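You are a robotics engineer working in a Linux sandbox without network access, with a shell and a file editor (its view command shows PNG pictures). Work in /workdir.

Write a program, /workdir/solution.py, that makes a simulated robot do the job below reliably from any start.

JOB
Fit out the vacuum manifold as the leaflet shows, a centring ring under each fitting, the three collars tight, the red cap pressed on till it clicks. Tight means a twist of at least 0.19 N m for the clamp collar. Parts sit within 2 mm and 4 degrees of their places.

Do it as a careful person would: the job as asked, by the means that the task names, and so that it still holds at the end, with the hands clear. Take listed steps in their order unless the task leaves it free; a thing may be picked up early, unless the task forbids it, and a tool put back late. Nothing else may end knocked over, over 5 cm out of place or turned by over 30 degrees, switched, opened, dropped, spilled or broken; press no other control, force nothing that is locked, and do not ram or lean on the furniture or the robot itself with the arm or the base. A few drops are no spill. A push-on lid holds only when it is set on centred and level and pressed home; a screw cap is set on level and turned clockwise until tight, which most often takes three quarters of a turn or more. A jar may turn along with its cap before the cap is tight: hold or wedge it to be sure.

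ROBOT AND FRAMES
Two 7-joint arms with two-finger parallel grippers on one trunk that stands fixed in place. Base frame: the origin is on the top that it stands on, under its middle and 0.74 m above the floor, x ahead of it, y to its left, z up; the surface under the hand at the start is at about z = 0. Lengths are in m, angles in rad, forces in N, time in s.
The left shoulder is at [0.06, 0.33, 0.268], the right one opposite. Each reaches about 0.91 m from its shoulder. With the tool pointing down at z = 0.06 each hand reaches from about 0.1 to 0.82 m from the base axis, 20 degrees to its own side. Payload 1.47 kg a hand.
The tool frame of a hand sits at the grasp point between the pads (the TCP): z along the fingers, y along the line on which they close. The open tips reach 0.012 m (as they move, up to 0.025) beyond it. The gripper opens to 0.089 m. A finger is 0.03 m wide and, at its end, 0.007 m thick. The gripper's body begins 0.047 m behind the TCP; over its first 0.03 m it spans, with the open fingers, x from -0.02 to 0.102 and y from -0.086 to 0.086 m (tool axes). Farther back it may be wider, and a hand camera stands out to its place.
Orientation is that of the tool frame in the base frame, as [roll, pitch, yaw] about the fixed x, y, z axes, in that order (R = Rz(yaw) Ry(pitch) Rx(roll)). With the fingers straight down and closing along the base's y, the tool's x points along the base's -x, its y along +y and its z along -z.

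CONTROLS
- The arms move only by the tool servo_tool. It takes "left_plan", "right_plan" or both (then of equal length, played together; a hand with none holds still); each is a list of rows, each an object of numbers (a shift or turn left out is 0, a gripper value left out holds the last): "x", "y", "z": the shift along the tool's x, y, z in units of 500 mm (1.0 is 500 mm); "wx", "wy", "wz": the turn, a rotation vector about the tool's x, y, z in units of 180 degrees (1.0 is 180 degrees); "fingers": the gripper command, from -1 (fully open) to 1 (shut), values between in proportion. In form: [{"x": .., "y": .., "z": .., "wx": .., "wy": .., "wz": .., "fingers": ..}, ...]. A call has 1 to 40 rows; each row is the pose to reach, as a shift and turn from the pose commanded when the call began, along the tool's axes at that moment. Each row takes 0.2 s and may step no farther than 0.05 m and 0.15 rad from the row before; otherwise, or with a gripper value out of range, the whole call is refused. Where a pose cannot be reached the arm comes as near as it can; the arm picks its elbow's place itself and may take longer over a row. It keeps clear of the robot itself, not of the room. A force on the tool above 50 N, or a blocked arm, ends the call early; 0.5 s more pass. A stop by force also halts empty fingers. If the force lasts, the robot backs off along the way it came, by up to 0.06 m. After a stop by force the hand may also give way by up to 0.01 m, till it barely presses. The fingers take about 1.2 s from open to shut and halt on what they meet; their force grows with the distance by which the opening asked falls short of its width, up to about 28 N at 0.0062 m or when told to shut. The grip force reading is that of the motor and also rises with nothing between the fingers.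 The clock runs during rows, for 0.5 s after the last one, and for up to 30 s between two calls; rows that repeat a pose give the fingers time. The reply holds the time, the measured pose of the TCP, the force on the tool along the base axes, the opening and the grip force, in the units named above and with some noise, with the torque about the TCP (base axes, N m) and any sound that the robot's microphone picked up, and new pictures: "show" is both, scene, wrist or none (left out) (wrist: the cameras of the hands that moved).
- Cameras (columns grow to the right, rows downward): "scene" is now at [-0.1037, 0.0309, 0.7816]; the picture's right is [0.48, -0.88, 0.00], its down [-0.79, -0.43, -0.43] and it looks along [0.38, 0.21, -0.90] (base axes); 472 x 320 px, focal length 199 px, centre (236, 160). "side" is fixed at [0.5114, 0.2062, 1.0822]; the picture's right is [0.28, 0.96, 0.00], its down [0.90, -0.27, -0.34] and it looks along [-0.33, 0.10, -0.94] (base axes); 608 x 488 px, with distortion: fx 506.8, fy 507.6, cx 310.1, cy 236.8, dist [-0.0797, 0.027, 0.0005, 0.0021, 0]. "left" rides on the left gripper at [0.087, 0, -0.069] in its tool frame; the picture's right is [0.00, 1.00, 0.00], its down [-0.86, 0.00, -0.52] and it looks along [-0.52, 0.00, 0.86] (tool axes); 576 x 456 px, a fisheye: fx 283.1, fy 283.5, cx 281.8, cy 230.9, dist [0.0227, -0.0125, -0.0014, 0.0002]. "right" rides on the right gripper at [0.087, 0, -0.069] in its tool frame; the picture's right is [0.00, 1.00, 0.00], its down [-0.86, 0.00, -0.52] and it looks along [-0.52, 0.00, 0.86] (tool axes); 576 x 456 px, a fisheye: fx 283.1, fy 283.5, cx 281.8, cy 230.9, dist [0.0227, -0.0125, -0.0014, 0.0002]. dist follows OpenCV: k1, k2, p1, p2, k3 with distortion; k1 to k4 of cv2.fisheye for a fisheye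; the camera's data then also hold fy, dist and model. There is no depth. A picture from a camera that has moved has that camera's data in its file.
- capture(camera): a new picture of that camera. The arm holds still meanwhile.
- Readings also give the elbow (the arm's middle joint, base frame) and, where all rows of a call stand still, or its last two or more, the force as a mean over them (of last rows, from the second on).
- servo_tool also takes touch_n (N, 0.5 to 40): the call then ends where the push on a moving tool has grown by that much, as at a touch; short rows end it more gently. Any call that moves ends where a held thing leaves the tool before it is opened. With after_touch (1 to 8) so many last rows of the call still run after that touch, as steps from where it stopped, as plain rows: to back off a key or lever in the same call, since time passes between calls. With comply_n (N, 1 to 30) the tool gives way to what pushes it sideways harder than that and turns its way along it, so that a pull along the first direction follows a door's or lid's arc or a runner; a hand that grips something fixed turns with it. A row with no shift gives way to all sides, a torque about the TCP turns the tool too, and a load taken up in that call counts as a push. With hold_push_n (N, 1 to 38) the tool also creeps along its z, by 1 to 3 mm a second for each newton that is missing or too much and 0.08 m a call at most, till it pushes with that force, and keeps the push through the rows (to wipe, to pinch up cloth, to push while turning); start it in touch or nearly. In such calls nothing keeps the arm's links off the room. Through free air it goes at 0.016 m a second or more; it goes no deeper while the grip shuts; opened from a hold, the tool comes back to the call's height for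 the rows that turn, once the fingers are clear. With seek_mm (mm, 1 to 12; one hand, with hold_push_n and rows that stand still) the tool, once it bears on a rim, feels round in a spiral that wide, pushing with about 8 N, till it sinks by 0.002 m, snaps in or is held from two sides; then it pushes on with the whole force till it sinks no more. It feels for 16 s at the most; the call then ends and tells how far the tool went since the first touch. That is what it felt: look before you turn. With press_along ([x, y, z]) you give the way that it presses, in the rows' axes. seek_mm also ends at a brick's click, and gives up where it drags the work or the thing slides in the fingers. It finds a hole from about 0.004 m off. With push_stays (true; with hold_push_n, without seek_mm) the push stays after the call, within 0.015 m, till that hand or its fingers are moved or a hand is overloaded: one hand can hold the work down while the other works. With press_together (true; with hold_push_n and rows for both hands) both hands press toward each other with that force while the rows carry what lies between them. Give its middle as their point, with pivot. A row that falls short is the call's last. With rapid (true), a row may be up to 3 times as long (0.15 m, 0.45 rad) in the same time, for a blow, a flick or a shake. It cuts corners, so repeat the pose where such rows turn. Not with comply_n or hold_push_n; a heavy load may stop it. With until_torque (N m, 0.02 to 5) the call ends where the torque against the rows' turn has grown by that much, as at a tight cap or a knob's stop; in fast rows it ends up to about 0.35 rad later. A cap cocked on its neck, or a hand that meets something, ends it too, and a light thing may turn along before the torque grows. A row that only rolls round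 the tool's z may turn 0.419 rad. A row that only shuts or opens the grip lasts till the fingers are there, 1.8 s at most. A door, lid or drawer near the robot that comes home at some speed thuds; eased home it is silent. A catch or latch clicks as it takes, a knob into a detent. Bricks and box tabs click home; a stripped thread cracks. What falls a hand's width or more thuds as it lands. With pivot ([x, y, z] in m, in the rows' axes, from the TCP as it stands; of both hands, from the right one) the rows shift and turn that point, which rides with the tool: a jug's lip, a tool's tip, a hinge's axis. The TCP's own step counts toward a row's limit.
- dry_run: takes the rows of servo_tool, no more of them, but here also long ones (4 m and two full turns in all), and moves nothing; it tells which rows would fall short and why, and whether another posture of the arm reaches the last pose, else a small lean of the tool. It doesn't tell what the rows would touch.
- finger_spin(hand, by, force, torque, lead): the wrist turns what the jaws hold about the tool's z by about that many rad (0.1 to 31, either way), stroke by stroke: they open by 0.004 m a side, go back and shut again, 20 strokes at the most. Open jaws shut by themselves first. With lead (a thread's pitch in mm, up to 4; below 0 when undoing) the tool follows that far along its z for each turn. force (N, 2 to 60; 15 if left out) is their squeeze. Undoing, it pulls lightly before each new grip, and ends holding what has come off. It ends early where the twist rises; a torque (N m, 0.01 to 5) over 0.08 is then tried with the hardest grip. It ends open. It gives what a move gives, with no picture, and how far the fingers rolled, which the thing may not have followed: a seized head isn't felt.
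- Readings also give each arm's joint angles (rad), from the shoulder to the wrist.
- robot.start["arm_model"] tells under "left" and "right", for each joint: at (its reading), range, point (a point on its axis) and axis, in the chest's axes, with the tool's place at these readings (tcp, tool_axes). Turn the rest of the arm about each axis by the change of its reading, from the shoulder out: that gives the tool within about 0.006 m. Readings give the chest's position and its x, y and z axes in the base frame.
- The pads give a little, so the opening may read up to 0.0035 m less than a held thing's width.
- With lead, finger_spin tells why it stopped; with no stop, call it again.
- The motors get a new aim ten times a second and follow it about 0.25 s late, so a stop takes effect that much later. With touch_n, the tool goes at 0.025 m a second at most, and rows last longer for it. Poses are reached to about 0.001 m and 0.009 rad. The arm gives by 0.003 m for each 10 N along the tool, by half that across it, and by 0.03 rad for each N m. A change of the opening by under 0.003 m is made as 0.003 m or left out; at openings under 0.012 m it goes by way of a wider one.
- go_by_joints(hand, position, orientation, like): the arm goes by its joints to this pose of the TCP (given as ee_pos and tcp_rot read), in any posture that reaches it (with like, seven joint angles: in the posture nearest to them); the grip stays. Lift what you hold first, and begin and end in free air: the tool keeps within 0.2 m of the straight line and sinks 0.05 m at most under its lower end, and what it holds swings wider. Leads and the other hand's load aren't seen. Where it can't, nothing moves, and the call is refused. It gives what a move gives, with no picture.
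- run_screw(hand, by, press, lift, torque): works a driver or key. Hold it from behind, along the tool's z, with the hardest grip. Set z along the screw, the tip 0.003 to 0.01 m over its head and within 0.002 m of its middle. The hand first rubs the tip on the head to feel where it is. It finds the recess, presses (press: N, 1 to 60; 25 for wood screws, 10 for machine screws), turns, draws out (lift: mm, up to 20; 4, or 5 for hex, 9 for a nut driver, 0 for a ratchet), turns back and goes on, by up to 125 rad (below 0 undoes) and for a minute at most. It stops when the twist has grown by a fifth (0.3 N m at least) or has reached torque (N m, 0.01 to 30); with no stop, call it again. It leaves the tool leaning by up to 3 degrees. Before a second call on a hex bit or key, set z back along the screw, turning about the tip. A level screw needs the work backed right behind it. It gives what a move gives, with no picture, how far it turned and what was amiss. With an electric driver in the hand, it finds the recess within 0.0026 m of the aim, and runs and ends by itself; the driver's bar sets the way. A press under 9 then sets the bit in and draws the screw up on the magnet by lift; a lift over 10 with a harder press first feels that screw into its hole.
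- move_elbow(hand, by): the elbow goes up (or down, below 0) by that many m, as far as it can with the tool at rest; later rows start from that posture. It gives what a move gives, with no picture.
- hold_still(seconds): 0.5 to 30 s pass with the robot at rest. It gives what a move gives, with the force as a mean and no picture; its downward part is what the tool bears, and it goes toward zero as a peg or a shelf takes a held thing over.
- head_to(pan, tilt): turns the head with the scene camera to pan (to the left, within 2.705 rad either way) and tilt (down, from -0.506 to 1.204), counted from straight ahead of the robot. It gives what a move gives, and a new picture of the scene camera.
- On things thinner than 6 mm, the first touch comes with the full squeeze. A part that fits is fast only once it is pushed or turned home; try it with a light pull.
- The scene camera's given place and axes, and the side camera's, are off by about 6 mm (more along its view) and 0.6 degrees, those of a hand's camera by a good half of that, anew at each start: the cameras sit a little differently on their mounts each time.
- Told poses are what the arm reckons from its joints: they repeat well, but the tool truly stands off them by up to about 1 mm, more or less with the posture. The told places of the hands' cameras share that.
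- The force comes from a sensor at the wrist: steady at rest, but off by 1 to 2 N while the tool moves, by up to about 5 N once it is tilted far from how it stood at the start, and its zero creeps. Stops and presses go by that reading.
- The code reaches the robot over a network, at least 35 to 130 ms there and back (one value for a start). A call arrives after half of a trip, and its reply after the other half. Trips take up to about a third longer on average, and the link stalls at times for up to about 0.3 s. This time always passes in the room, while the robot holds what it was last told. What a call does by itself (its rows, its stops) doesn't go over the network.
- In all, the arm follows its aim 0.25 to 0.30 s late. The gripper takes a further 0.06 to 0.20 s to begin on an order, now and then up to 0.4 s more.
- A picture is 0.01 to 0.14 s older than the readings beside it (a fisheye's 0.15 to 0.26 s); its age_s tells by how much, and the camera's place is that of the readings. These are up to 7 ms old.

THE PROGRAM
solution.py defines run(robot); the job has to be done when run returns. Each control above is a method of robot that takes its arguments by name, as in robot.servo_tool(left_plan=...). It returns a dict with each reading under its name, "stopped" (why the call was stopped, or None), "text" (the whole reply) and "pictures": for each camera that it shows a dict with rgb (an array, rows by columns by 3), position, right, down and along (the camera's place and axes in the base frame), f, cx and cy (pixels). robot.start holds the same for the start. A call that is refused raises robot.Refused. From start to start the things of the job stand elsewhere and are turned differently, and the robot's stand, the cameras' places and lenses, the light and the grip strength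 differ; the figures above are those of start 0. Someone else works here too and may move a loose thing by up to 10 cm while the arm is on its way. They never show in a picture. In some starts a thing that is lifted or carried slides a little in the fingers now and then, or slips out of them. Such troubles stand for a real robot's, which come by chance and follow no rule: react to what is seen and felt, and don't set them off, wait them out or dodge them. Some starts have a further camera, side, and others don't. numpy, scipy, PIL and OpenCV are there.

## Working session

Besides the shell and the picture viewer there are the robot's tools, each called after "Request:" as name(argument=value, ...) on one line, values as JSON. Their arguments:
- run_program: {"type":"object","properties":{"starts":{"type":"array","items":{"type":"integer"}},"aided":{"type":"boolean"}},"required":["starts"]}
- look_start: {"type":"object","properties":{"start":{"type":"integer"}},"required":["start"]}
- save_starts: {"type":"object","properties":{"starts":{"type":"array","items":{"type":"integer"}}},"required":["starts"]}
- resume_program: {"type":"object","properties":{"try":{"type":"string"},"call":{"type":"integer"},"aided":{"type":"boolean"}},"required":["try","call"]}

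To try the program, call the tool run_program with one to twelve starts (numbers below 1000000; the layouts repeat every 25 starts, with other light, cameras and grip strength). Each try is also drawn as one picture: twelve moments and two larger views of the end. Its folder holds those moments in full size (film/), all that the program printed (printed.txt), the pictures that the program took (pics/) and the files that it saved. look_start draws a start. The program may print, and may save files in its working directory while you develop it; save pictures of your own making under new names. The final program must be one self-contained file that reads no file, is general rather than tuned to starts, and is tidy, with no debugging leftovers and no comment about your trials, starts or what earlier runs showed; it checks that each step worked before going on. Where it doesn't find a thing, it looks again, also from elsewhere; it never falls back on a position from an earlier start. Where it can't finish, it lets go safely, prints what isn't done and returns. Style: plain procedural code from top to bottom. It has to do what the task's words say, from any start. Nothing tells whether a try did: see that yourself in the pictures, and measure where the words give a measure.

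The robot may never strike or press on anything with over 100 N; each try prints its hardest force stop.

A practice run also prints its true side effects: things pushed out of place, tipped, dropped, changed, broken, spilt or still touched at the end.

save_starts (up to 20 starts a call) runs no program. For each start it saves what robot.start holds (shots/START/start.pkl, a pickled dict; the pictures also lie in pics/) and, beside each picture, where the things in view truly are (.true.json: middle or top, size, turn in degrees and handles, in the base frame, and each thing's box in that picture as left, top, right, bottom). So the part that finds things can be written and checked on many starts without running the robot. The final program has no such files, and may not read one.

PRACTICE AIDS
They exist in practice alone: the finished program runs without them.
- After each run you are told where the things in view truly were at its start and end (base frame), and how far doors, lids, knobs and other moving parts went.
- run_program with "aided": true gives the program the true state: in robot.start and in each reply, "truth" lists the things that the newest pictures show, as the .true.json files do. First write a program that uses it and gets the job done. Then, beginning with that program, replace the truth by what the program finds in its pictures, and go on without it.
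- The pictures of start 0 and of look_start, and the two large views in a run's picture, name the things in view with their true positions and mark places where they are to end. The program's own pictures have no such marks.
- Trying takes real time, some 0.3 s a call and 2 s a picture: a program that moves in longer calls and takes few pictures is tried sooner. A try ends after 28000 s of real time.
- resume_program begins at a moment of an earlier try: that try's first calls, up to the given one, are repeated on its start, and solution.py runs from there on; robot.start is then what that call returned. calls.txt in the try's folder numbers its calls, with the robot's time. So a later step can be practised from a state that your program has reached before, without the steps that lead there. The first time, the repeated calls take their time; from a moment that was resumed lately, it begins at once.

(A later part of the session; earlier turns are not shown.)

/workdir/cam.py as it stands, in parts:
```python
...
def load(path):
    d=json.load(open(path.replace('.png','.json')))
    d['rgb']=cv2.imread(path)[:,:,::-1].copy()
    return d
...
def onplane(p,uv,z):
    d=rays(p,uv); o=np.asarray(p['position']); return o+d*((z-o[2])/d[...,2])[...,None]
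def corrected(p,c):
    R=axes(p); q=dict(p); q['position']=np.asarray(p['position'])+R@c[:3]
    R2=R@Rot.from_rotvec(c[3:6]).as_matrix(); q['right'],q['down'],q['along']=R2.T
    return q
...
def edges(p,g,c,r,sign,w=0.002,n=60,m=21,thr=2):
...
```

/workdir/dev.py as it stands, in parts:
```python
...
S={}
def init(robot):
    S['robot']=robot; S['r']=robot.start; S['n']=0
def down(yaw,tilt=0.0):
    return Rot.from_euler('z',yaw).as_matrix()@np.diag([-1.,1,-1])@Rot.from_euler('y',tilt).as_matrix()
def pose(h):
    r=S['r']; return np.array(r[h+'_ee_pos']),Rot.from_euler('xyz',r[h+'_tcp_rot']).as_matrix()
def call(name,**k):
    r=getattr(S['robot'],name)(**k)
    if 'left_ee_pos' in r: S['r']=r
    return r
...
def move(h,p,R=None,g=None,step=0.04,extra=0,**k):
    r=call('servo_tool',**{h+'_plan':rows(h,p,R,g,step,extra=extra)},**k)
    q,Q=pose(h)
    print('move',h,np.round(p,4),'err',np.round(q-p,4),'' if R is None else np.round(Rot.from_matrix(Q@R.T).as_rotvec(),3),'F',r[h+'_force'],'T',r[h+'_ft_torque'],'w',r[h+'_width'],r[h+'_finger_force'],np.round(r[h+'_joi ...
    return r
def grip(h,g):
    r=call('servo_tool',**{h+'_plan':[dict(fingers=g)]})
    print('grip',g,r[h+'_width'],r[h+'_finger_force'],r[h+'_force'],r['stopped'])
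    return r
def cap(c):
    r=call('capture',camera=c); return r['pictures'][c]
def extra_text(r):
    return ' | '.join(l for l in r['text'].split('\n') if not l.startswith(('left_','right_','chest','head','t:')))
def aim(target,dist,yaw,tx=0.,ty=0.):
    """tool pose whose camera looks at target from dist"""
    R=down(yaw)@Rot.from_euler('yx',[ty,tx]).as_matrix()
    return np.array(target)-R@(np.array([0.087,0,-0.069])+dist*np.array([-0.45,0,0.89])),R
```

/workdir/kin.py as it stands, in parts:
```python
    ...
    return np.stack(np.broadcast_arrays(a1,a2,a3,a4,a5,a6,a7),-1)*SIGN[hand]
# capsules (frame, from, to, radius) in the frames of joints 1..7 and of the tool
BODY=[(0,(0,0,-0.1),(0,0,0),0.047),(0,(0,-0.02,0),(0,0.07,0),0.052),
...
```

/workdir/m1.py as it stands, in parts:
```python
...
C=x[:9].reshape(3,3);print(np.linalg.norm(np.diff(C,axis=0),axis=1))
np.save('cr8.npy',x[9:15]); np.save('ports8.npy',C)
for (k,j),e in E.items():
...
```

View /workdir/v/a.png

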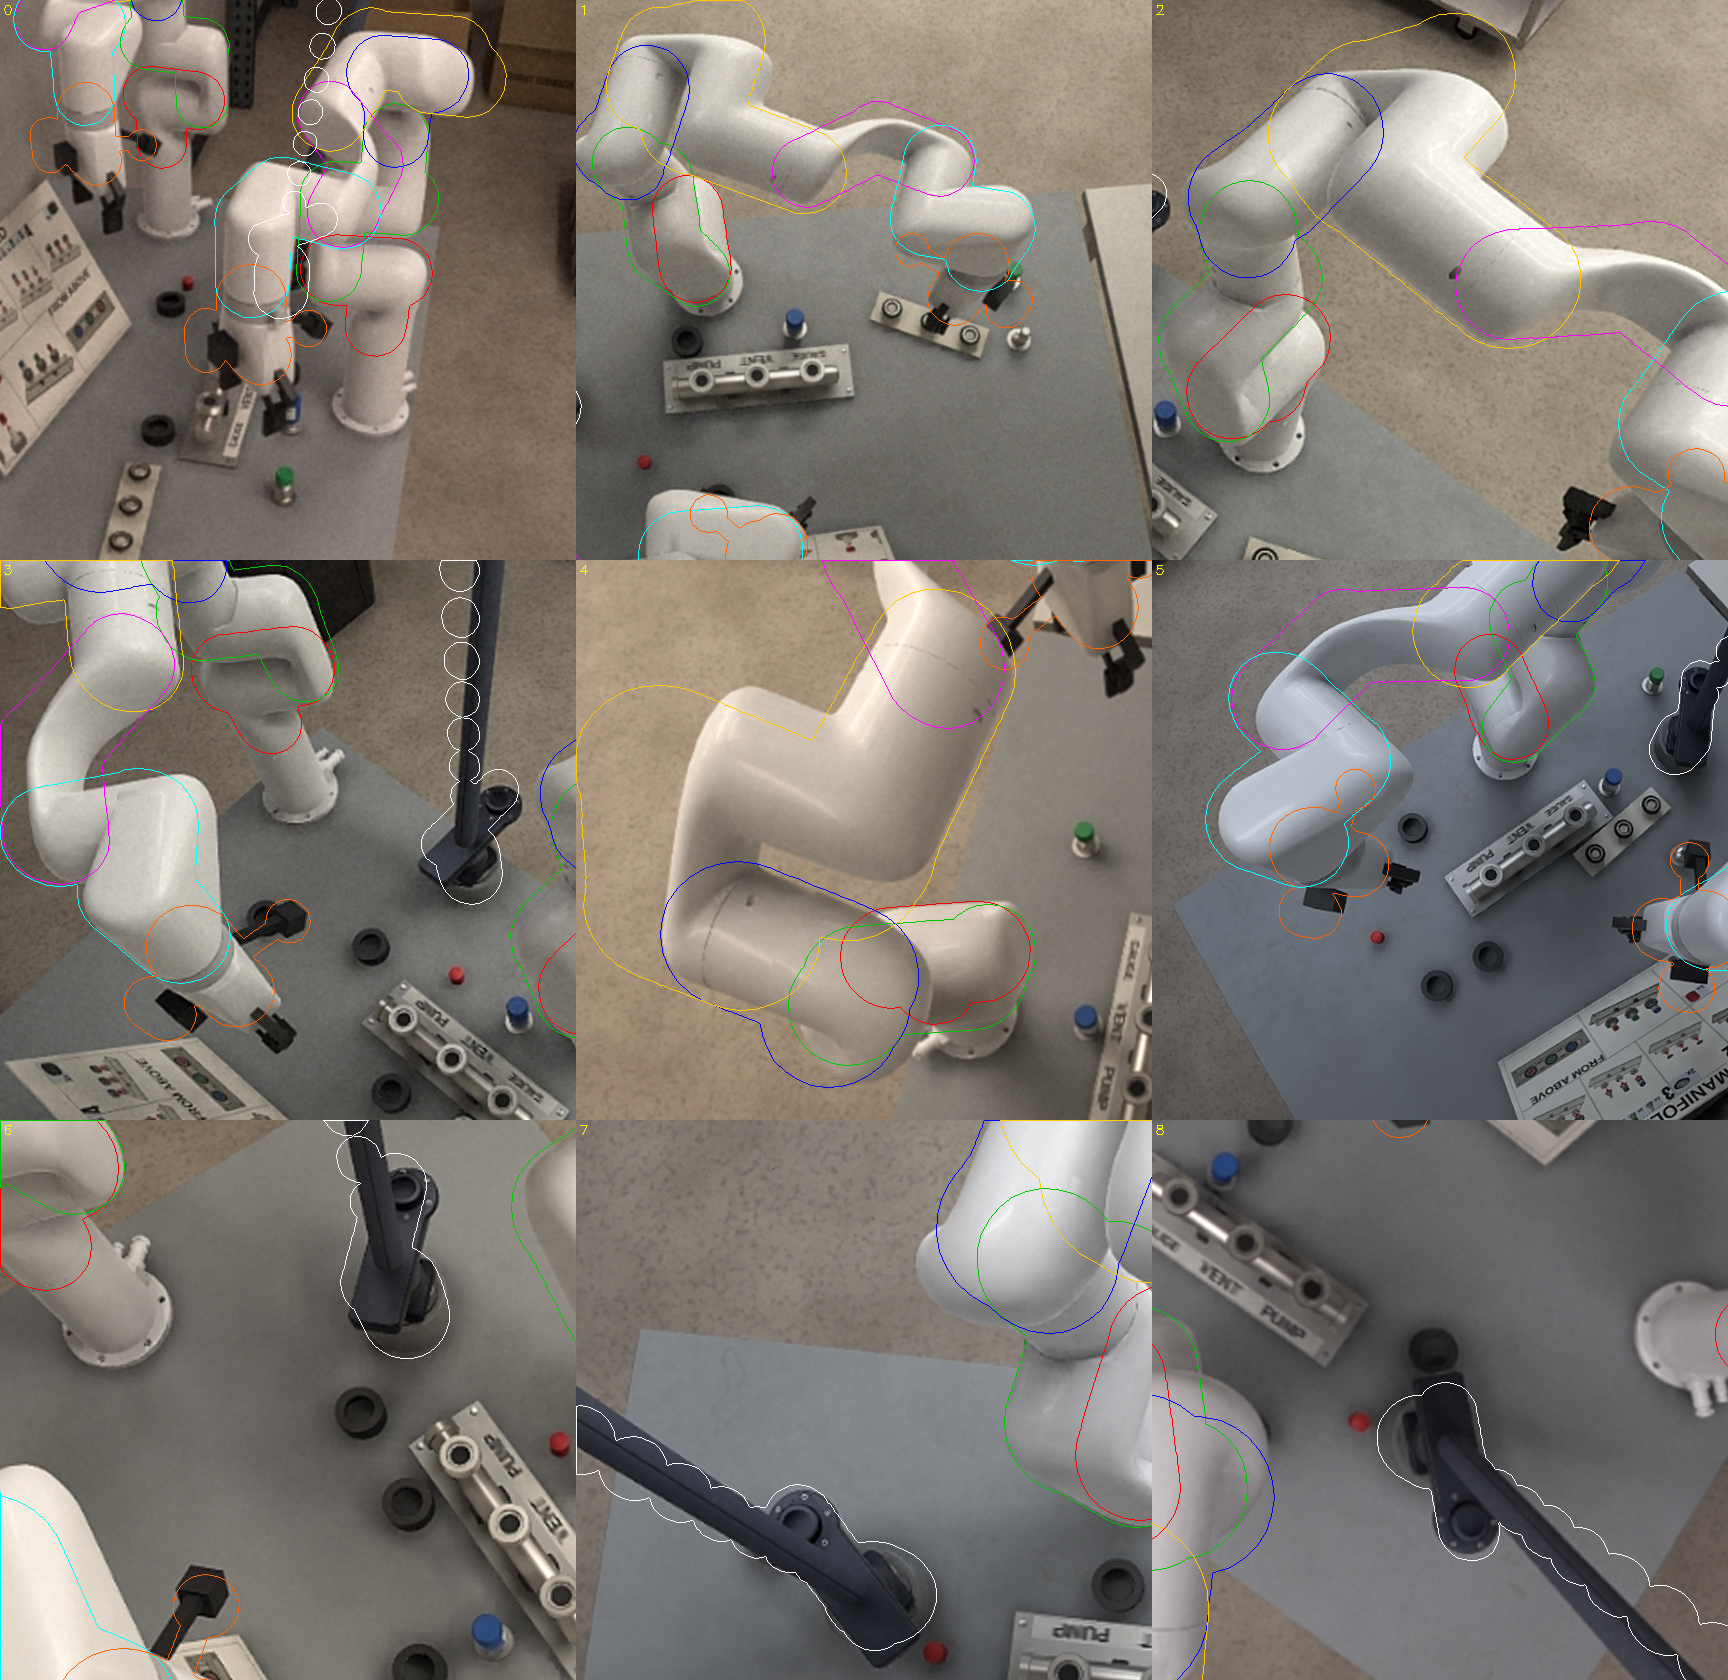

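```bash
cd /workdir; mkdir -p src; cat > src/a_kin.py <<'E'
"""Fit out the vacuum manifold: rings, fittings, collars and the red cap."""
import itertools
import re

import cv2
import numpy as np
from scipy import ndimage
from scipy.optimize import least_squares
from scipy.spatial.transform import Rotation

# ---------------------------------------------------------------- the robot

HANDS = ("left", "right")
OTHER = {"left": "right", "right": "left"}
SHOULDER = {"left": np.array([0.06, 0.33, 0.268]), "right": np.array([0.06, -0.33, 0.268])}
SIGN = {"left": np.array([-1.0, 1, -1, 1, -1, 1, -1]), "right": np.ones(7)}
LINKS = np.array([[0, 0, 0], [0, 0, 0], [0, 0, 0.293], [0.0525, 0, 0],
                  [-0.0775, 0, 0.3425], [0, 0, 0], [-0.076, 0, 0.097]])
FLANGE_TO_TCP = 0.1498
LOW = np.array([-3.054, -2.024, -3.054, -0.052, -3.054, -1.658, -3.054])
HIGH = np.array([3.054, 2.059, 3.054, 3.159, 3.054, 3.106, 3.054])
FLIP = np.diag([-1.0, -1.0, 1.0])
UP = np.array([0.0, 0.0, 1.0])
FULL_WIDTH = 0.0888
CAMERA_AT = np.array([0.087, 0.0, -0.069])

# Capsules (frame, from, to, radius) of the right arm; frame 7 is the tool's. The left mirrors it.
ARM_CAPSULES = [
    (0, (0, -0.02, 0), (0, 0.07, 0), 0.052),
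    (1, (0, 0.075, 0), (0, 0.075, 0.11), 0.048), (1, (0, 0.04, 0.11), (0, -0.02, 0.11), 0.05),
    (1, (0, 0, 0.16), (0, 0, 0.2), 0.046),
    (2, (0, 0, -0.05), (0.0525, 0, 0), 0.05), (2, (0.0525, 0.015, 0), (0.0525, -0.07, 0), 0.048),
    (3, (-0.04, -0.07, 0.03), (-0.0775, -0.07, 0.06), 0.046), (3, (-0.0775, 0, 0.05), (-0.0775, 0, 0.19), 0.047),
    (4, (0, -0.03, -0.115), (0, -0.06, -0.08), 0.036), (4, (0, -0.06, -0.04), (0, -0.06, 0), 0.04),
    (5, (0, 0, 0), (-0.076, 0, -0.01), 0.044), (5, (-0.076, 0, 0.025), (-0.076, 0, 0.07), 0.042),
    (7, (0, 0, -0.145), (0, 0, -0.115), 0.04), (7, (0, -0.025, -0.08), (0, 0.025, -0.08), 0.031),
    (7, (0.04, 0, -0.088), (0.065, 0, -0.08), 0.012), (7, (0.087, 0, -0.074), (0.087, 0, -0.074), 0.023),
    (7, (-0.04, -0.012, -0.125), (-0.04, 0.012, -0.125), 0.02),
    (7, (-0.035, -0.012, -0.095), (-0.035, 0.012, -0.095), 0.018)]
# Balls of one finger: x, y beyond the pad, height over the tip, radius.
FINGER_BALLS = np.array([
    [-0.011, 0.0035, 0.004, 0.0045], [0, 0.0035, 0.004, 0.0045], [0.011, 0.0035, 0.004, 0.0045],
    [-0.009, 0.005, 0.015, 0.007], [0.009, 0.005, 0.015, 0.007],
    [-0.007, 0.008, 0.029, 0.009], [0.007, 0.008, 0.029, 0.009],
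    [0, 0.016, 0.045, 0.016], [0, 0.025, 0.063, 0.017]])
# Capsules (from, to, radius) of the camera mast.
MAST = [((0.03, 0, 0.13), (-0.08, 0, 0.13), 0.032), ((0, 0, 0.04), (0, 0, 0.1), 0.04),
        ((-0.02, 0, 0.15), (-0.11, 0, 0.78), 0.022), ((-0.1, 0, 0.78), (-0.1, 0, 0.8), 0.09)]


def unit(v):
    return v / (np.linalg.norm(v, axis=-1, keepdims=True) + 1e-12)


def norm(v):
    return np.linalg.norm(v, axis=-1)


def dot(a, b):
    return (a * b).sum(-1)


def wrap(angle):
    return (angle + np.pi) % (2 * np.pi) - np.pi


def rot_z(angle):
    angle = np.asarray(angle, float)
    c, s, o = np.cos(angle), np.sin(angle), np.zeros_like(angle)
    return np.stack([c, -s, o, s, c, o, o, o, o + 1], -1).reshape(angle.shape + (3, 3))


def rot_y(angle):
    angle = np.asarray(angle, float)
    c, s, o = np.cos(angle), np.sin(angle), np.zeros_like(angle)
    return np.stack([c, o, s, o, o + 1, o, -s, o, c], -1).reshape(angle.shape + (3, 3))


def from_rotvec(vector):
    return Rotation.from_rotvec(vector).as_matrix()


def to_rotvec(matrix):
    return Rotation.from_matrix(matrix).as_rotvec()


def pointing_down(yaw, lean=0.0):
    """Tool axes with the camera looking towards yaw; a lean above 0 swings the wrist away from the camera."""
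    return rot_z(yaw) @ np.diag([-1.0, 1.0, -1.0]) @ rot_y(lean)


def yaw_of(axes):
    return np.arctan2(-axes[0, 1], axes[1, 1])


def tip_reach(width):
    """How far the finger tips reach beyond the TCP at this opening."""
    return np.sqrt(0.055 ** 2 - (width / 2 - 0.0089) ** 2) - 0.030


def frames(hand, joints):
    """Place and axes of the seven joints and of the tool."""
    angles = np.asarray(joints, float) * SIGN[hand]
    place = np.broadcast_to(SHOULDER[hand], angles.shape[:-1] + (3,))
    axes = np.broadcast_to(np.eye(3), angles.shape[:-1] + (3, 3))
    out = []
    for j in range(7):
        place = place + axes @ LINKS[j]
        axes = axes @ (rot_y if j % 2 else rot_z)(angles[..., j])
        out.append((place, axes))
    out.append((place + axes[..., 2] * FLANGE_TO_TCP, axes @ FLIP))
    return out


def postures(hand, place, axes, count=120):
    """Joint angles that reach a tool pose, in closed form for a sweep of the last joint."""
    a7 = np.linspace(-2.9, 2.9, count)
    r6 = axes @ FLIP @ rot_z(-a7)
    wrist = place - axes[:, 2] * FLANGE_TO_TCP - r6 @ LINKS[6] - SHOULDER[hand]
    reach = norm(wrist)
    upper, fore = LINKS[2] + LINKS[3], LINKS[4]
    y6 = r6[:, :, 1]
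    flat = wrist - dot(wrist, y6)[:, None] * y6
    found = []
    with np.errstate(invalid="ignore", divide="ignore"):
        a4 = (np.arccos((reach ** 2 - upper @ upper - fore @ fore) / (2 * norm(upper) * norm(fore)))
              + np.arctan2(upper[0], upper[2]) - np.arctan2(fore[0], fore[2]))
        local = upper @ rot_y(a4) + fore
        cosine = (local[:, 2] / norm(flat))[:, None]
        for cone, side in itertools.product((1, -1), (1, -1)):
            z4 = cosine * unit(flat) + cone * np.sqrt(1 - cosine ** 2) * np.cross(y6, unit(flat))
            x4 = (wrist - local[:, 2:] * z4) / local[:, :1]
            r4 = np.stack([x4, np.cross(z4, x4), z4], -1)
            r3, rest = r4 @ rot_y(-a4), np.swapaxes(r4, 1, 2) @ r6
            found.append(np.stack([
                np.arctan2(side * r3[:, 1, 2], side * r3[:, 0, 2]), side * np.arccos(r3[:, 2, 2]),
                np.arctan2(side * r3[:, 2, 1], -side * r3[:, 2, 0]), a4,
                np.arctan2(-rest[:, 0, 1], rest[:, 1, 1]), np.arctan2(-rest[:, 2, 0], rest[:, 2, 2]), a7], -1))
    joints = np.concatenate(found) * SIGN[hand]
    return joints[((joints > LOW + 0.1) & (joints < HIGH - 0.1)).all(1)]


def follow(hand, joints, place, axes):
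    """The postures (steps, arms, 7) that arms pass while their tools go straight to a pose."""
    joints = np.array(joints, float).reshape(-1, 7)
    from_place, from_axes = (np.array(a) for a in frames(hand, joints)[7])
    turn = to_rotvec(axes @ np.swapaxes(from_axes, 1, 2))
    steps = int(max(2, np.ceil(norm(place - from_place).max() / 0.015), np.ceil(norm(turn).max() / 0.12)))
    passed = []
    for share in np.arange(1, steps + 1) / steps:
        aim_place, aim_axes = from_place + share * (place - from_place), from_rotvec(share * turn) @ from_axes
        for _ in range(2):
            chain = frames(hand, joints)
            spins = np.stack([chain[j][1][:, :, 1 if j % 2 else 2] * SIGN[hand][j] for j in range(7)], 1)
            levers = np.stack([chain[7][0] - chain[j][0] for j in range(7)], 1)
            jac = np.concatenate([np.cross(spins, levers), spins], 2)
            miss = np.concatenate([aim_place - chain[7][0], to_rotvec(aim_axes @ np.swapaxes(chain[7][1], 1, 2))], 1)
            step = jac @ np.linalg.solve(np.swapaxes(jac, 1, 2) @ jac + 1e-4 * np.eye(6), miss[:, :, None])
            joints = joints + np.clip(step[:, :, 0], -0.3, 0.3)
        passed.append(joints)
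    passed = np.array(passed)
    lost = (norm(frames(hand, joints)[7][0] - place) > 0.002) | ((passed < LOW + 0.03) | (passed > HIGH - 0.03)).any((0, 2))
    return passed, ~lost


# ---------------------------------------------------------------- clearance

def arm_balls(hand):
    rows = []
    for frame, a, b, radius in ARM_CAPSULES:
        count = int(np.ceil(norm(np.subtract(b, a)) / radius)) + 1
        rows += [(frame, *point, radius) for point in np.linspace(a, b, count)]
    return np.array(rows) * [1, 1, -1 if hand == "left" else 1, 1, 1]


ARM_BALLS = {hand: arm_balls(hand) for hand in HANDS}


def hand_balls(width, load=None):
    """Balls (x, y, z, radius) of the fingers and of what they hold, in the tool's frame."""
    finger = FINGER_BALLS * [1, 1, -1, 1] + [0, width / 2, tip_reach(width), 0]
    knuckle = np.append((finger[-1, :3] + [0, 0.035, -0.09]) / 2, 0.018)
    side = np.vstack([finger, knuckle])
    return np.vstack([side, side * [1, -1, 1, 1]] + ([] if load is None else [load]))


def body_balls(hand, joints, width, load=None):
    """Centres (postures, balls, 3), radii and frame numbers of a whole arm."""
    extra = hand_balls(width, load)
    balls = np.vstack([ARM_BALLS[hand], np.c_[np.full(len(extra), 7), extra]])
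    chain = frames(hand, np.reshape(joints, (-1, 7)))
    link = balls[:, 0].astype(int)
    centres = np.concatenate([chain[j][0][:, None] + balls[link == j, 1:4] @ np.swapaxes(chain[j][1], 1, 2)
                              for j in np.unique(link)], 1)
    return centres, balls[:, 4], link


def gap_to_capsule(points, a, b, radius):
    a, span = np.asarray(a, float), np.subtract(b, a)
    along = np.clip((points - a) @ span / (span @ span + 1e-12), 0, 1)
    return norm(points - a - along[..., None] * span) - radius


def gap_to_post(points, x, y, radius, top):
    out, over = np.hypot(points[..., 0] - x, points[..., 1] - y) - radius, points[..., 2] - top
    return np.hypot(np.maximum(out, 0), np.maximum(over, 0)) + np.minimum(np.maximum(out, over), 0)


def gap_to_balls(points, centres, radii):
    squares = dot(points, points)[..., None] + dot(centres, centres) - 2 * points @ centres.T
    return (np.sqrt(np.maximum(squares, 0)) - radii).min(-1)


def gap_to_things(points, room):
    """Distance to the things on the table, less the berth that each is given."""
    gap = np.full(points.shape[:-1], 1.0)
    for post in room["posts"]:
        gap = np.minimum(gap, gap_to_post(points, *post))
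    for capsule in room["capsules"]:
        gap = np.minimum(gap, gap_to_capsule(points, *capsule))
    for planes in room["solids"]:
        gap = np.minimum(gap, (points @ planes[:, :3].T - planes[:, 3]).max(-1))
    return gap


def gap_to_trunk(points):
    gap = np.full(points.shape[:-1], 1.0)
    for capsule in MAST:
        gap = np.minimum(gap, gap_to_capsule(points, *capsule))
    gap = np.minimum(gap, gap_to_post(points, 0, 0, 0.05, 0.04))
    for x, y, _ in SHOULDER.values():
        gap = np.minimum(gap, gap_to_post(points, x, y, 0.048, 0.27))
        gap = np.minimum(gap, gap_to_post(points, x, y, 0.064, 0.012))
        gap = np.minimum(gap, gap_to_post(points, x - 0.07, y, 0.028, 0.05))
    return gap


def clearance(hand, joints, room, width, load=None):
    """Room left round the arm, and round the hand with its load, for each posture."""
    centres, radii, link = body_balls(hand, joints, width, load)
    outer = link >= 2
    gap = gap_to_things(centres, room) - radii
    gap[:, outer] = np.minimum(gap[:, outer], gap_to_trunk(centres[:, outer]) - radii[outer] - 0.006)
    gap = np.minimum(gap, gap_to_balls(centres, *room["other arm"]) - radii - 0.025)
    far, near = link >= 5, link <= 2
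    apart = norm(centres[:, far, None] - centres[:, None, near]) - radii[near]
    gap[:, far] = np.minimum(gap[:, far], apart.min(-1) - radii[far] - 0.008)
    far, near = link == 7, link == 3
    apart = norm(centres[:, far, None] - centres[:, None, near]) - radii[near]
    gap[:, far] = np.minimum(gap[:, far], apart.min(-1) - radii[far])
    bulky = np.arange(len(radii)) < len(ARM_BALLS[hand])
    gap[:, bulky] = np.minimum(gap[:, bulky], centres[:, bulky, 2] - radii[bulky])
    gap[:, ~bulky] = np.minimum(gap[:, ~bulky], 3 * (centres[:, ~bulky, 2] - radii[~bulky]) + 0.012)
    return np.minimum(gap[:, link < 7].min(1) - 0.01, gap[:, link == 7].min(1))


def awkwardness(joints):
    """How far postures are from elbow up, wrist straight and the joints in mid range."""
    joints = np.asarray(joints)
    edge = np.maximum(0, 0.5 - np.minimum(joints - LOW, HIGH - joints))
    return (0.5 * joints[..., 4] ** 2 + 0.15 * joints[..., 2] ** 2 + 0.03 * joints[..., 0] ** 2
            + 0.02 * joints[..., 6] ** 2 + 3 * (edge ** 2).sum(-1) + 2 * np.maximum(0, 0.6 - joints[..., 5]))


def between(a, b, step=0.04):
    weights = np.array([1, 1, 0.7, 0.7, 0.5, 0.4, 0.2])
    return np.linspace(a, b, int(np.abs((b - a) * weights).max() / step) + 2)


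def joint_path(hand, start, goal, room, width, load, seed=0):
    """Postures between which the arm can go straight by its joints, or None."""
    at_ends = clearance(hand, [start, goal], room, width, load)

    def free(a, b):
        way = between(a, b, 0.025)
        needed = np.minimum(0.015, np.minimum(at_ends[0] - 0.003 + 0.05 * norm(way - start),
                                              at_ends[1] - 0.003 + 0.05 * norm(way - goal)))
        return all((clearance(hand, way[k::4], room, width, load) >= needed[k::4]).all()
                   for k in (2, 0, 1, 3) if len(way) > k)

    if free(start, goal):
        return [goal]
    rng = np.random.default_rng(seed)
    trees = [[(start, None)], [(goal, None)]]
    for attempt in range(1500):
        grown, other = trees[attempt % 2], trees[1 - attempt % 2]
        share = rng.uniform(-0.2, 1.2)
        spread = np.array([0.7, 0.5, 0.5, 0.5, 0.4, 0.5, 1.0]) * min(0.4 + attempt / 200, 2.0)
        sample = np.clip(start + share * (goal - start) + spread * rng.normal(size=7), LOW + 0.12, HIGH - 0.12)
        nearest = min(grown, key=lambda node: norm(node[0] - sample))
        sample = nearest[0] + (sample - nearest[0]) * min(1.0, rng.uniform(0.3, 1.2) / norm(sample - nearest[0]))
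        if not free(nearest[0], sample):
            continue
        grown.append((sample, nearest))
        partner = min(other, key=lambda node: norm(node[0] - sample))
        if free(sample, partner[0]):
            halves = []
            for node in (grown[-1], partner)[::-1 if attempt % 2 else 1]:
                halves.append([])
                while node:
                    halves[-1].append(node[0])
                    node = node[1]
            way = halves[0][::-1] + halves[1]
            path, here = [], 0
            while here < len(way) - 1:
                here = next(k for k in range(len(way) - 1, here, -1) if k == here + 1 or free(way[here], way[k]))
                path.append(way[here])
            return path
    return None
E
cat > dev2.py <<'E'
import sys
sys.path.insert(0,'/workdir');sys.path.insert(0,'/workdir/src')
from dev import *
from a_kin import *
np.set_printoptions(precision=4,suppress=True,linewidth=200)
def box(c,yaw,sx,sy,top):
    u=np.array([np.cos(yaw),np.sin(yaw),0]);v=np.array([-u[1],u[0],0]);c=np.array([c[0],c[1],0])
    return np.array([[*u,u@c+sx/2],[*-u,-u@c+sx/2],[*v,v@c+sy/2],[*-v,-v@c+sy/2],[0,0,1,top]])
PORTS=np.array([[0.3122,0.2382,0.075],[0.2487,0.1746,0.075],[0.1851,0.1111,0.075]])
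def room8(h):
    o=OTHER[h];c,r,_=body_balls(o,S['r'][o+'_joint angles'],0.0888)
    return {'posts':[(p[0],p[1],0.022,S.get('top',0.075)) for p in PORTS],'capsules':[],'solids':[box([0.614,-0.029],np.radians(-134),0.44,0.21,0.275),np.array([[-.707,.707,0,-0.54]])],'other arm':(c[0],r)}
def goto(h,p,R,w=0.0888):
    p=np.array(p,float);room=room8(h);q0=np.array(S['r'][h+'_joint angles'])
    Q=postures(h,p,R);c=clearance(h,Q,room,w)
    cost=awkwardness(Q)+0.03*norm(Q-q0)**2+30*np.maximum(0,0.03-c)+100*(c<0);q=Q[cost.argmin()]
    t=time.time();path=joint_path(h,q0,q,room,w,None)
    print('goto',h,p,'clear %.3f'%c[cost.argmin()],len(path),'plan %.1f'%(time.time()-t))
    for q in path:
        a,A=frames(h,q)[7];t=S['r']['t']
        r=call('go_by_joints',hand=h,position=a.tolist(),orientation=Rotation.from_matrix(A).as_euler('xyz').tolist(),like=q.tolist())
        b,B=pose(h)
        print('    q',q.round(2),'dq',(r[h+'_joint angles']-q).round(2),'err',b-a,to_rotvec(B@A.T).round(3),'dt %.1f'%(r['t']-t),r['stopped'],extra_text(r))
E
cat > solution.py <<'E'
import sys,os
sys.path.insert(0,'/workdir')
from dev2 import *
def run(robot):
    init(robot)
    M=np.array([0.2487,0.1746,0.072])
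    h='right'
    for yaw,tx,ty in [(0.8,0,0),(0.8,0.4,0),(0.8,0,-0.4),(0.8,0,0.3),(-0.7,0,0),(-0.7,0,-0.4),(-0.7,0,0.4),(-2.3,0,0),(-2.3,0.3,0),(2.36,0,0),(2.36,0,0.3)]:
        p,R=aim(M,0.21,yaw,tx,ty); goto(h,p,R); call('hold_still',seconds=0.5);cap(h)
    goto(h,[0.3,-0.02,0.1],down(0))
    move(h,[0.3,-0.02,0.045],down(0),g=1);grip(h,1); cap(h)
    r=move(h,[0.3,-0.02,0.01],down(0),touch_n=3,step=0.002); print(pose(h)[0],extra_text(r))
    move(h,[0.3,-0.02,0.15],down(0))
    goto(h,M+[0,0.017,0.06],down(0.0),0);cap(h)
    r=move(h,M+[0,0.017,0.015],down(0.0),touch_n=3,step=0.002); print(pose(h)[0],extra_text(r));cap(h)
    move(h,M+[0,0,0.15],down(0))
    goto(h,[0.25,-0.25,0.2],down(0))
    for g in (-1,-0.5,0,0.3,0.6,0.8):
        grip(h,g); cap(h)
    h='left'
    for yaw,tx,ty in [(-0.8,0,0),(-2.36,0,0),(-2.36,0.3,0),(-2.36,0,0.3),(-2.36,0,-0.3),(-3.9,0,0),(-3.9,0,0.3)]:
        p,R=aim(M,0.21,yaw,tx,ty); goto(h,p,R); call('hold_still',seconds=0.5); cap(h)
E
```

```text
(no output)
```

Request:
run_program(starts=[8])

```text
start 8: the program crashed; ended at 3 s after 4 calls; force stops 0; side effects: none; picture: runs/005_start8/film.png
truly, at the start (base frame, m): centring ring middle [0.49, 0.436, 0.021], turned -140.0 degrees; gauge head middle [0.529, 0.56, 0.035], turned -156.0 degrees; centring ring middle [0.436, 0.391, 0.021], turned -140.0 degrees; vent valve middle [0.232, 0.348, 0.028], turned -115.0 degrees; centring ring middle [0.382, 0.346, 0.021], turned -140.0 degrees; hose nozzle middle [0.478, 0.198, 0.027], turned -158.0 degrees; clamp collar middle [0.289, -0.146, 0.011], turned 128.0 degrees; clamp collar middle [0.215, -0.097, 0.011], turned 42.0 degrees; clamp collar middle [0.371, 0.15, 0.011], turned 24.0 degrees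; dust cap middle [0.262, 0.04, 0.012], turned 64.0 degrees; leaflet middle [0.614, -0.029, 0.133], turned -134.0 degrees; ring stand middle [0.436, 0.391, 0.011], turned -140.0 degrees
truly, at the end (base frame, m): centring ring middle [0.49, 0.436, 0.021], turned -140.0 degrees; gauge head middle [0.529, 0.56, 0.035], turned -156.0 degrees; centring ring middle [0.436, 0.391, 0.021], turned -140.0 degrees; vent valve middle [0.232, 0.348, 0.028], turned -115.0 degrees; centring ring middle [0.382, 0.346, 0.021], turned -140.0 degrees; hose nozzle middle [0.478, 0.198, 0.027], turned -158.0 degrees; clamp collar middle [0.289, -0.146, 0.011], turned 128.0 degrees; clamp collar middle [0.215, -0.097, 0.011], turned 42.0 degrees; clamp collar middle [0.371, 0.15, 0.011], turned 24.0 degrees; dust cap middle [0.262, 0.04, 0.012], turned 64.0 degrees; ring stand middle [0.436, 0.391, 0.011], turned -140.0 degrees; leaflet middle [0.614, -0.029, 0.133], turned -134.0 degrees
goto right [0.2435 0.1692 0.1899] clear 0.016 1 plan 0.0
    q [ 0.91  0.25  0.34  1.85 -0.1   1.05 -2.66] dq [ 0.01 -0.   -0.01  0.    0.   -0.   -0.  ] err [-0.0003  0.0003 -0.0001] [ 0.002 -0.001  0.002] dt 1.5 None 
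goto right [0.2105 0.2012 0.1806] clear -0.052 1 plan 0.0
Traceback (most recent call last):
  File "solution.py", line 9, in run
    p,R=aim(M,0.21,yaw,tx,ty); goto(h,p,R); call('hold_still',seconds=0.5);cap(h)
                               ~~~~^^^^^^^
  File "/workdir/dev2.py", line 21, in goto
    r=call('go_by_joints',hand=h,position=a.tolist(),orientation=Rotation.from_matrix(A).as_euler('xyz').tolist(),like=q.tolist())
  File "/workdir/dev.py", line 11, in call
    r=getattr(S['robot'],name)(**k)
Refused: it found no way there; nothing moved
```

```bash
cd /workdir; cut -c1-240 runs/005_start8/printed.txt
```

```text
goto right [0.2435 0.1692 0.1899] clear 0.016 1 plan 0.0
    q [ 0.91  0.25  0.34  1.85 -0.1   1.05 -2.66] dq [ 0.01 -0.   -0.01  0.    0.   -0.   -0.  ] err [-0.0003  0.0003 -0.0001] [ 0.002 -0.001  0.002] dt 1.5 None 
goto right [0.2105 0.2012 0.1806] clear -0.052 1 plan 0.0
Traceback (most recent call last):
  File "solution.py", line 9, in run
    p,R=aim(M,0.21,yaw,tx,ty); goto(h,p,R); call('hold_still',seconds=0.5);cap(h)
                               ~~~~^^^^^^^
  File "/workdir/dev2.py", line 21, in goto
    r=call('go_by_joints',hand=h,position=a.tolist(),orientation=Rotation.from_matrix(A).as_euler('xyz').tolist(),like=q.tolist())
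  File "/workdir/dev.py", line 11, in call
    r=getattr(S['robot'],name)(**k)
Refused: it found no way there; nothing moved
```

```bash
cd /workdir; sed -i "s/    t=time.time();path=joint_path/    if c.max()<0: print('skip',p,c.max()); return False\n    t=time.time();path=joint_path/" dev2.py
```

```text
(no output)
```

Request:
run_program(starts=[8], aided=true)

```text
start 8: the program ran to its end; ended at 85 s after 75 calls; force stops 0; side effects: none; picture: runs/006_start8/film.png
truly, at the start (base frame, m): centring ring middle [0.49, 0.436, 0.021], turned -140.0 degrees; gauge head middle [0.529, 0.56, 0.035], turned -156.0 degrees; centring ring middle [0.436, 0.391, 0.021], turned -140.0 degrees; vent valve middle [0.232, 0.348, 0.028], turned -115.0 degrees; centring ring middle [0.382, 0.346, 0.021], turned -140.0 degrees; hose nozzle middle [0.478, 0.198, 0.027], turned -158.0 degrees; clamp collar middle [0.289, -0.146, 0.011], turned 128.0 degrees; clamp collar middle [0.215, -0.097, 0.011], turned 42.0 degrees; clamp collar middle [0.371, 0.15, 0.011], turned 24.0 degrees; dust cap middle [0.262, 0.04, 0.012], turned 64.0 degrees; leaflet middle [0.614, -0.029, 0.133], turned -134.0 degrees; ring stand middle [0.436, 0.391, 0.011], turned -140.0 degrees
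truly, at the end (base frame, m): centring ring middle [0.49, 0.436, 0.021], turned -140.0 degrees; gauge head middle [0.529, 0.56, 0.035], turned -156.0 degrees; centring ring middle [0.436, 0.391, 0.021], turned -140.0 degrees; vent valve middle [0.232, 0.348, 0.028], turned -115.0 degrees; centring ring middle [0.382, 0.346, 0.021], turned -140.0 degrees; hose nozzle middle [0.478, 0.198, 0.027], turned -158.0 degrees; clamp collar middle [0.289, -0.146, 0.011], turned 128.0 degrees; clamp collar middle [0.215, -0.097, 0.011], turned 42.0 degrees; clamp collar middle [0.371, 0.15, 0.011], turned 24.0 degrees; dust cap middle [0.262, 0.04, 0.012], turned 64.0 degrees; ring stand middle [0.436, 0.391, 0.011], turned -140.0 degrees; leaflet middle [0.614, -0.029, 0.133], turned -134.0 degrees
 pose now lies on the row's line, as far along as the tool got
[0.2494 0.1913 0.098 ] right joints allow a turn about the tool's z of: [5.585, -1.745] | stopped in row 20 (right hand): the force on the tool changed by as much as was asked; the commanded pose now lies on the row's line, as far along as the tool got
move right [0.2487 0.1746 0.222 ] err [-0.0001 -0.0003  0.0007] [ 0.001 -0.002  0.002] F [-0.6, 0.1, -0.3] T [-0.01, -0.09, 0.0] w 0.0 22.7 [1.02, 0.24, 0.21, 1.77, -0.05, 1.14, -1.89] None
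goto right [ 0.25 -0.25  0.2 ] clear 0.049 1 plan 0.0
    q [ 0.64 -1.03 -0.2   2.86 -0.18  1.31 -2.56] dq [ 0.02 -0.   -0.02  0.   -0.01 -0.    0.01] err [ 0.0003 -0.0001 -0.0002] [ 0.002 -0.002 -0.002] dt 3.1 None 
grip -1 0.0888 0.2 [-0.6, 0.0, -0.1] None
grip -0.5 0.0667 0.1 [-0.7, -0.1, 0.1] None
grip 0 0.0448 0.2 [-0.6, -0.1, 0.0] None
grip 0.3 0.0308 0.1 [-0.6, -0.1, 0.0] None
grip 0.6 0.0175 0.0 [-0.6, -0.1, 0.1] None
grip 0.8 0.0097 0.0 [-0.7, 0.0, -0.1] None
goto left [0.2435 0.18   0.1899] clear 0.048 1 plan 0.0
    q [ 0.09 -0.97  0.52  2.8   0.44  1.27  2.61] dq [-0.01 -0.01  0.01  0.    0.01  0.   -0.01] err [-0.0005 -0.0002 -0.0004] [-0.    -0.003  0.004] dt 2.0 None 
goto left [0.254  0.1799 0.1899] clear 0.101 1 plan 0.0
    q [ 0.51 -0.81  0.14  2.8   0.11  1.15  1.34] dq [-0.03 -0.    0.02 -0.    0.02  0.   -0.02] err [-0.      0.0001 -0.0005] [-0.002  0.001 -0.004] dt 2.5 None 
goto left [0.2786 0.1552 0.1846] clear 0.100 1 plan 0.0
    q [ 0.52 -0.35  0.17  2.49  0.02  1.3   1.44] dq [-0.01 -0.    0.01  0.    0.   -0.    0.  ] err [-0.0002  0.     -0.0005] [0. 0. 0.] dt 1.5 None 
goto left [0.2291 0.1551 0.1869] clear 0.097 1 plan 0.0
    q [ 0.68 -0.8   0.35  2.8  -0.05  1.15  1.73] dq [ 0.02 -0.   -0.01  0.   -0.01 -0.    0.01] err [-0.0004 -0.     -0.0002] [-0.001 -0.004 -0.001] dt 1.6 None 
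goto left [0.2785 0.2042 0.1824] clear 0.100 1 plan 0.0
    q [ 0.48 -0.64 -0.17  2.73  0.18  1.18  1.05] dq [-0.03 -0.    0.02  0.    0.02  0.   -0.02] err [-0.0003  0.0003  0.0001] [-0.005 -0.     0.001] dt 1.8 None 
goto left [0.2541 0.1694 0.1899] clear 0.104 1 plan 0.0
    q [ 0.68 -0.77  0.01  2.79  0.01  1.12 -0.07] dq [ 0.01 -0.   -0.01  0.   -0.   -0.    0.  ] err [-0.0005 -0.0002 -0.0002] [-0.     0.    -0.004] dt 2.2 None 
goto left [0.2286 0.1936 0.1869] clear 0.031 1 plan 0.0
    q [ 0.08 -1.53  0.51  3.06  0.69  1.36 -0.66] dq [ 0.04  0.02 -0.02  0.   -0.03 -0.03  0.03] err [ 0.0002  0.0002 -0.0002] [ 0.005 -0.003 -0.001] dt 1.9 None
```

```bash
cd /workdir; cut -c1-240 runs/006_start8/printed.txt | head -45
```

```text
goto right [0.2435 0.1692 0.1899] clear 0.016 1 plan 0.0
    q [ 0.91  0.25  0.34  1.85 -0.1   1.05 -2.66] dq [ 0.01 -0.   -0.01  0.    0.   -0.   -0.  ] err [-0.0003  0.0003 -0.0001] [ 0.002 -0.001  0.002] dt 1.5 None 
skip [0.2105 0.2012 0.1806] -0.05234373397981539
goto right [0.2119 0.1367 0.1777] clear 0.027 1 plan 0.0
    q [ 0.81 -0.07  0.49  2.39 -0.34  0.48 -2.36] dq [ 0.15  0.   -0.15  0.   -0.02 -0.    0.01] err [ 0.0002 -0.0005 -0.0002] [ 0.003 -0.001  0.003] dt 1.6 None 
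goto right [0.268  0.1945 0.1869] clear 0.037 2 plan 0.0
    q [ 0.89  0.26  0.4   1.93 -0.26  1.   -2.26] dq [ 0.06 -0.   -0.07 -0.    0.02  0.   -0.01] err [-0.      0.      0.0004] [-0.003  0.    -0.002] dt 1.6 None 
    q [ 0.83  0.65  0.48  1.29 -0.15  1.54 -2.66] dq [-0.01  0.    0.01  0.   -0.    0.    0.  ] err [0.0002 0.0001 0.0001] [0.002 0.002 0.001] dt 1.6 None 
skip [0.243  0.1794 0.1899] -0.01749604662871891
skip [0.2083 0.2086 0.1777] -0.05887854051893459
goto right [0.2785 0.1495 0.1835] clear 0.064 1 plan 0.0
    q [ 0.52  0.22  0.51  1.98  0.36  0.93 -1.63] dq [ 0.05 -0.   -0.05  0.    0.02  0.   -0.01] err [-0.0001 -0.0002 -0.0002] [ 0.002  0.003 -0.001] dt 2.2 None 
goto right [0.2537 0.1802 0.1899] clear 0.019 1 plan 0.0
    q [ 1.02  0.29  0.22  1.79 -0.07  1.07  0.41] dq [-0.05  0.01  0.05 -0.   -0.02  0.    0.01] err [ 0.0001  0.     -0.0004] [-0.    -0.     0.002] dt 3.3 None 
goto right [0.2797 0.157  0.1846] clear 0.067 1 plan 0.0
    q [0.65 0.23 0.42 1.94 0.25 0.94 0.07] dq [-0.01  0.    0.01 -0.   -0.01 -0.    0.01] err [ 0.      0.0006 -0.    ] [-0.    -0.005  0.001] dt 1.4 None 
goto right [0.254  0.1693 0.1899] clear 0.049 1 plan 0.0
    q [ 1.02  0.26  0.2   1.84 -0.06  1.05  2.02] dq [-0.04  0.    0.04 -0.   -0.01  0.    0.01] err [-0.0003  0.0006  0.0004] [ 0.001 -0.001  0.002] dt 3.2 None 
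skip [0.2291 0.1941 0.1869] -0.01922333603904024
goto right [ 0.3  -0.02  0.1 ] clear 0.022 1 plan 0.0
    q [ 1.13 -0.05 -0.22  2.5  -0.02  0.68 -2.22] dq [-0.25 -0.    0.25  0.    0.01 -0.   -0.01] err [-0.0003 -0.0007  0.0001] [ 0.001 -0.005 -0.002] dt 5.7 None 
move right [ 0.3   -0.02   0.045] err [-0.0008  0.0007  0.0002] [-0.002  0.003  0.004] F [-0.4, 0.2, 0.1] T [-0.02, -0.06, 0.0] w 0.0 4.0 [0.88, 0.1, 0.04, 2.53, -0.0, 0.51, -2.23] None
grip 1 0.0 23.2 [-0.4, 0.1, 0.0] None
move right [ 0.3  -0.02  0.01] err [0.0003 0.0003 0.0142] [-0.002  0.003  0.004] F [-0.7, -0.5, 0.9] T [0.04, -0.09, 0.01] w 0.0 22.9 [0.87, 0.17, 0.04, 2.53, -0.01, 0.44, -2.23] stopped in row 13 (right hand): the force on the tool changed
[ 0.3003 -0.0197  0.0242] right joints allow a turn about the tool's z of: [6.109, -0.873] | stopped in row 13 (right hand): the force on the tool changed by as much as was asked; the commanded pose now lies on the row's line, as far along 
move right [ 0.3  -0.02  0.15] err [-0.0001 -0.0005  0.    ] [ 0.002 -0.001 -0.006] F [-0.6, -0.2, -0.1] T [0.02, -0.09, 0.0] w 0.0 22.7 [0.85, -0.15, 0.06, 2.45, 0.01, 0.84, -2.24] None
goto right [0.2487 0.1916 0.132 ] clear 0.019 1 plan 0.0
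    q [ 1.11  0.38  0.13  1.83 -0.06  0.93 -1.88] dq [-0.03  0.    0.04  0.   -0.02  0.    0.01] err [ 0.0003 -0.0009 -0.0005] [-0.002 -0.     0.002] dt 2.3 None 
move right [0.2487 0.1916 0.087 ] err [ 0.0007 -0.0003  0.011 ] [-0.002 -0.     0.002] F [-0.5, -0.3, 0.8] T [-0.02, -0.05, 0.01] w 0.0 23.0 [1.07, 0.44, 0.17, 1.86, -0.1, 0.86, -1.86] stopped in row 20 (right hand): the force on the tool c
[0.2494 0.1913 0.098 ] right joints allow a turn about the tool's z of: [5.585, -1.745] | stopped in row 20 (right hand): the force on the tool changed by as much as was asked; the commanded pose now lies on the row's line, as far along as 
move right [0.2487 0.1746 0.222 ] err [-0.0001 -0.0003  0.0007] [ 0.001 -0.002  0.002] F [-0.6, 0.1, -0.3] T [-0.01, -0.09, 0.0] w 0.0 22.7 [1.02, 0.24, 0.21, 1.77, -0.05, 1.14, -1.89] None
goto right [ 0.25 -0.25  0.2 ] clear 0.049 1 plan 0.0
    q [ 0.64 -1.03 -0.2   2.86 -0.18  1.31 -2.56] dq [ 0.02 -0.   -0.02  0.   -0.01 -0.    0.01] err [ 0.0003 -0.0001 -0.0002] [ 0.002 -0.002 -0.002] dt 3.1 None 
grip -1 0.0888 0.2 [-0.6, 0.0, -0.1] None
grip -0.5 0.0667 0.1 [-0.7, -0.1, 0.1] None
grip 0 0.0448 0.2 [-0.6, -0.1, 0.0] None
grip 0.3 0.0308 0.1 [-0.6, -0.1, 0.0] None
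grip 0.6 0.0175 0.0 [-0.6, -0.1, 0.1] None
grip 0.8 0.0097 0.0 [-0.7, 0.0, -0.1] None
goto left [0.2435 0.18   0.1899] clear 0.048 1 plan 0.0
    q [ 0.09 -0.97  0.52  2.8   0.44  1.27  2.61] dq [-0.01 -0.01  0.01  0.    0.01  0.   -0.01] err [-0.0005 -0.0002 -0.0004] [-0.    -0.003  0.004] dt 2.0 None 
goto left [0.254  0.1799 0.1899] clear 0.101 1 plan 0.0
    q [ 0.51 -0.81  0.14  2.8   0.11  1.15  1.34] dq [-0.03 -0.    0.02 -0.    0.02  0.   -0.02] err [-0.      0.0001 -0.0005] [-0.002  0.001 -0.004] dt 2.5 None 
goto left [0.2786 0.1552 0.1846] clear 0.100 1 plan 0.0
    q [ 0.52 -0.35  0.17  2.49  0.02  1.3   1.44] dq [-0.01 -0.    0.01  0.    0.   -0.    0.  ] err [-0.0002  0.     -0.0005] [0. 0. 0.] dt 1.5 None 
```

```bash
cd /workdir; cat > m2.py <<'E'
from cam import *
import glob
np.set_printoptions(precision=4,suppress=True,linewidth=200)
C0=np.load('ports8.npy');C0[:,2]=0.070
for h,sl in (('right',slice(1,12)),('left',slice(1,8))):
  F=sorted(glob.glob(f'runs/006_start8/pics/*{h}.png'))[sl]
  P={f[-13:-4]:load(f) for f in F}
  G={k:cv2.cvtColor(p['rgb'],cv2.COLOR_RGB2GRAY).astype(float) for k,p in P.items()}
  x=np.r_[C0.ravel(),np.zeros(6),0.0103]
  for it in range(5):
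    E={(k,j):edges(corrected(P[k],x[9:15]),G[k],x[3*j:3*j+3],x[15],1,w=0.0015 if it>1 else 0.004) for k in P for j in range(3)}
    def f(x):
        o=[]
        for (k,j),e in E.items():
            q=corrected(P[k],x[9:15]);c=x[3*j:3*j+3]
            X=onplane(q,e,c[2]); o.append((np.linalg.norm(X-c,axis=1)-x[15])*283/np.linalg.norm(c-q['position']))
        return np.concatenate(o)
    x=least_squares(f,x,loss='cauchy',f_scale=0.3 if it>1 else 1,x_scale=0.001).x
  print(h,x.round(4),np.median(abs(f(x))))
  C=x[:9].reshape(3,3);print(np.linalg.norm(np.diff(C,axis=0),axis=1))
  np.save(f'c{h}8.npy',x[9:15]); np.save(f'ports8{h}.npy',C)
  for k in P:
    o=[]
    for j in range(3):
      e=E[k,j]
      if len(e)<20: continue
      q=corrected(P[k],x[9:15]);c=x[3*j:3*j+3];X=onplane(q,e,c[2])
      s=least_squares(lambda y:np.linalg.norm(X[:,:2]-y[:2],axis=1)-y[2],np.r_[c[:2],x[15]],loss='soft_l1',f_scale=2e-4,x_scale=1e-3).x
      o.append(((s-np.r_[c[:2],0])*1e3).round(2))
    print(k,*o)
E
python3 m2.py
```

```text
right [ 0.174   0.1006  0.0694  0.2488  0.1746  0.0691  0.3236  0.2486  0.069  -0.0013  0.0016 -0.034  -0.0082 -0.0027  0.0041  0.0121] 0.15266801603052907
[0.1053 0.1052]
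003_right [ 0.14  0.32 12.13] [ 0.08  0.19 12.1 ] [-0.01  0.19 12.03]
005_right [ 0.13  0.31 12.14] [ 0.08  0.18 12.09] [-0.05  0.18 12.01]
009_right [-0.05 -0.05 12.12] [-0.2  -0.28 11.9 ] [-0.73 -0.83 11.92]
014_right [-0.13 -0.06 12.11] [-0.09 -0.03 12.15] [-0.08  0.02 12.09]
016_right [-0.09 -0.07 12.11] [-0.12 -0.04 12.16] [-0.08 -0.02 12.08]
018_right [-0.03 -0.09 12.11] [-0.01 -0.03 12.16] [ 0.05  0.02 12.08]
022_right [ 0.32 -0.03 12.09] [ 0.28 -0.22 12.07] [ 0.13 -0.   12.06]
025_right [-0.13  0.18 12.03] [-0.1   0.03 12.05] [-0.07 -0.12 12.12]
029_right [-0.36  0.04 12.02] [-0.22  0.05 11.99] [-0.1   0.07 12.12]
033_right [ 0.15 -0.11 11.99] [ 0.14 -0.1  11.96] [ 0.18 -0.13 11.98]
035_right [ 0.15 -0.11 11.99] [ 0.13 -0.07 11.99] [ 0.18 -0.15 11.98]
left [ 0.1778  0.1035  0.0701  0.2504  0.1749  0.07    0.323   0.2463  0.0701 -0.0038  0.0026 -0.0285  0.0015 -0.0018  0.0073  0.0116] 0.1543447747167982
[0.1019 0.1018]
/067_left [ 0.08 -0.04 11.65] [ 0.08 -0.17 11.73] [ 0.1   0.03 11.72]
/071_left [-0.11  0.13 11.67] [-0.15  0.05 11.68] [-0.09 -0.01 11.71]
/074_left [-0.37 -0.01 11.56] [-0.19  0.14 11.53] [-0.09  0.02 11.62]
/078_left [-0.04 -0.06 11.56] [ 0.13  0.   11.73] [ 0.09  0.01 11.73]
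/081_left [ 0.39  0.26 11.38] [ 0.23  0.1  11.68] [ 0.2  -0.03 11.74]
/085_left [ 0.26  0.05 11.57] [ 0.11  0.03 11.53] [ 0.03 -0.13 11.41]
/088_left [-0.13 -0.15 11.55] [-0.25 -0.14 11.68] [-0.26 -0.03 11.64]
```

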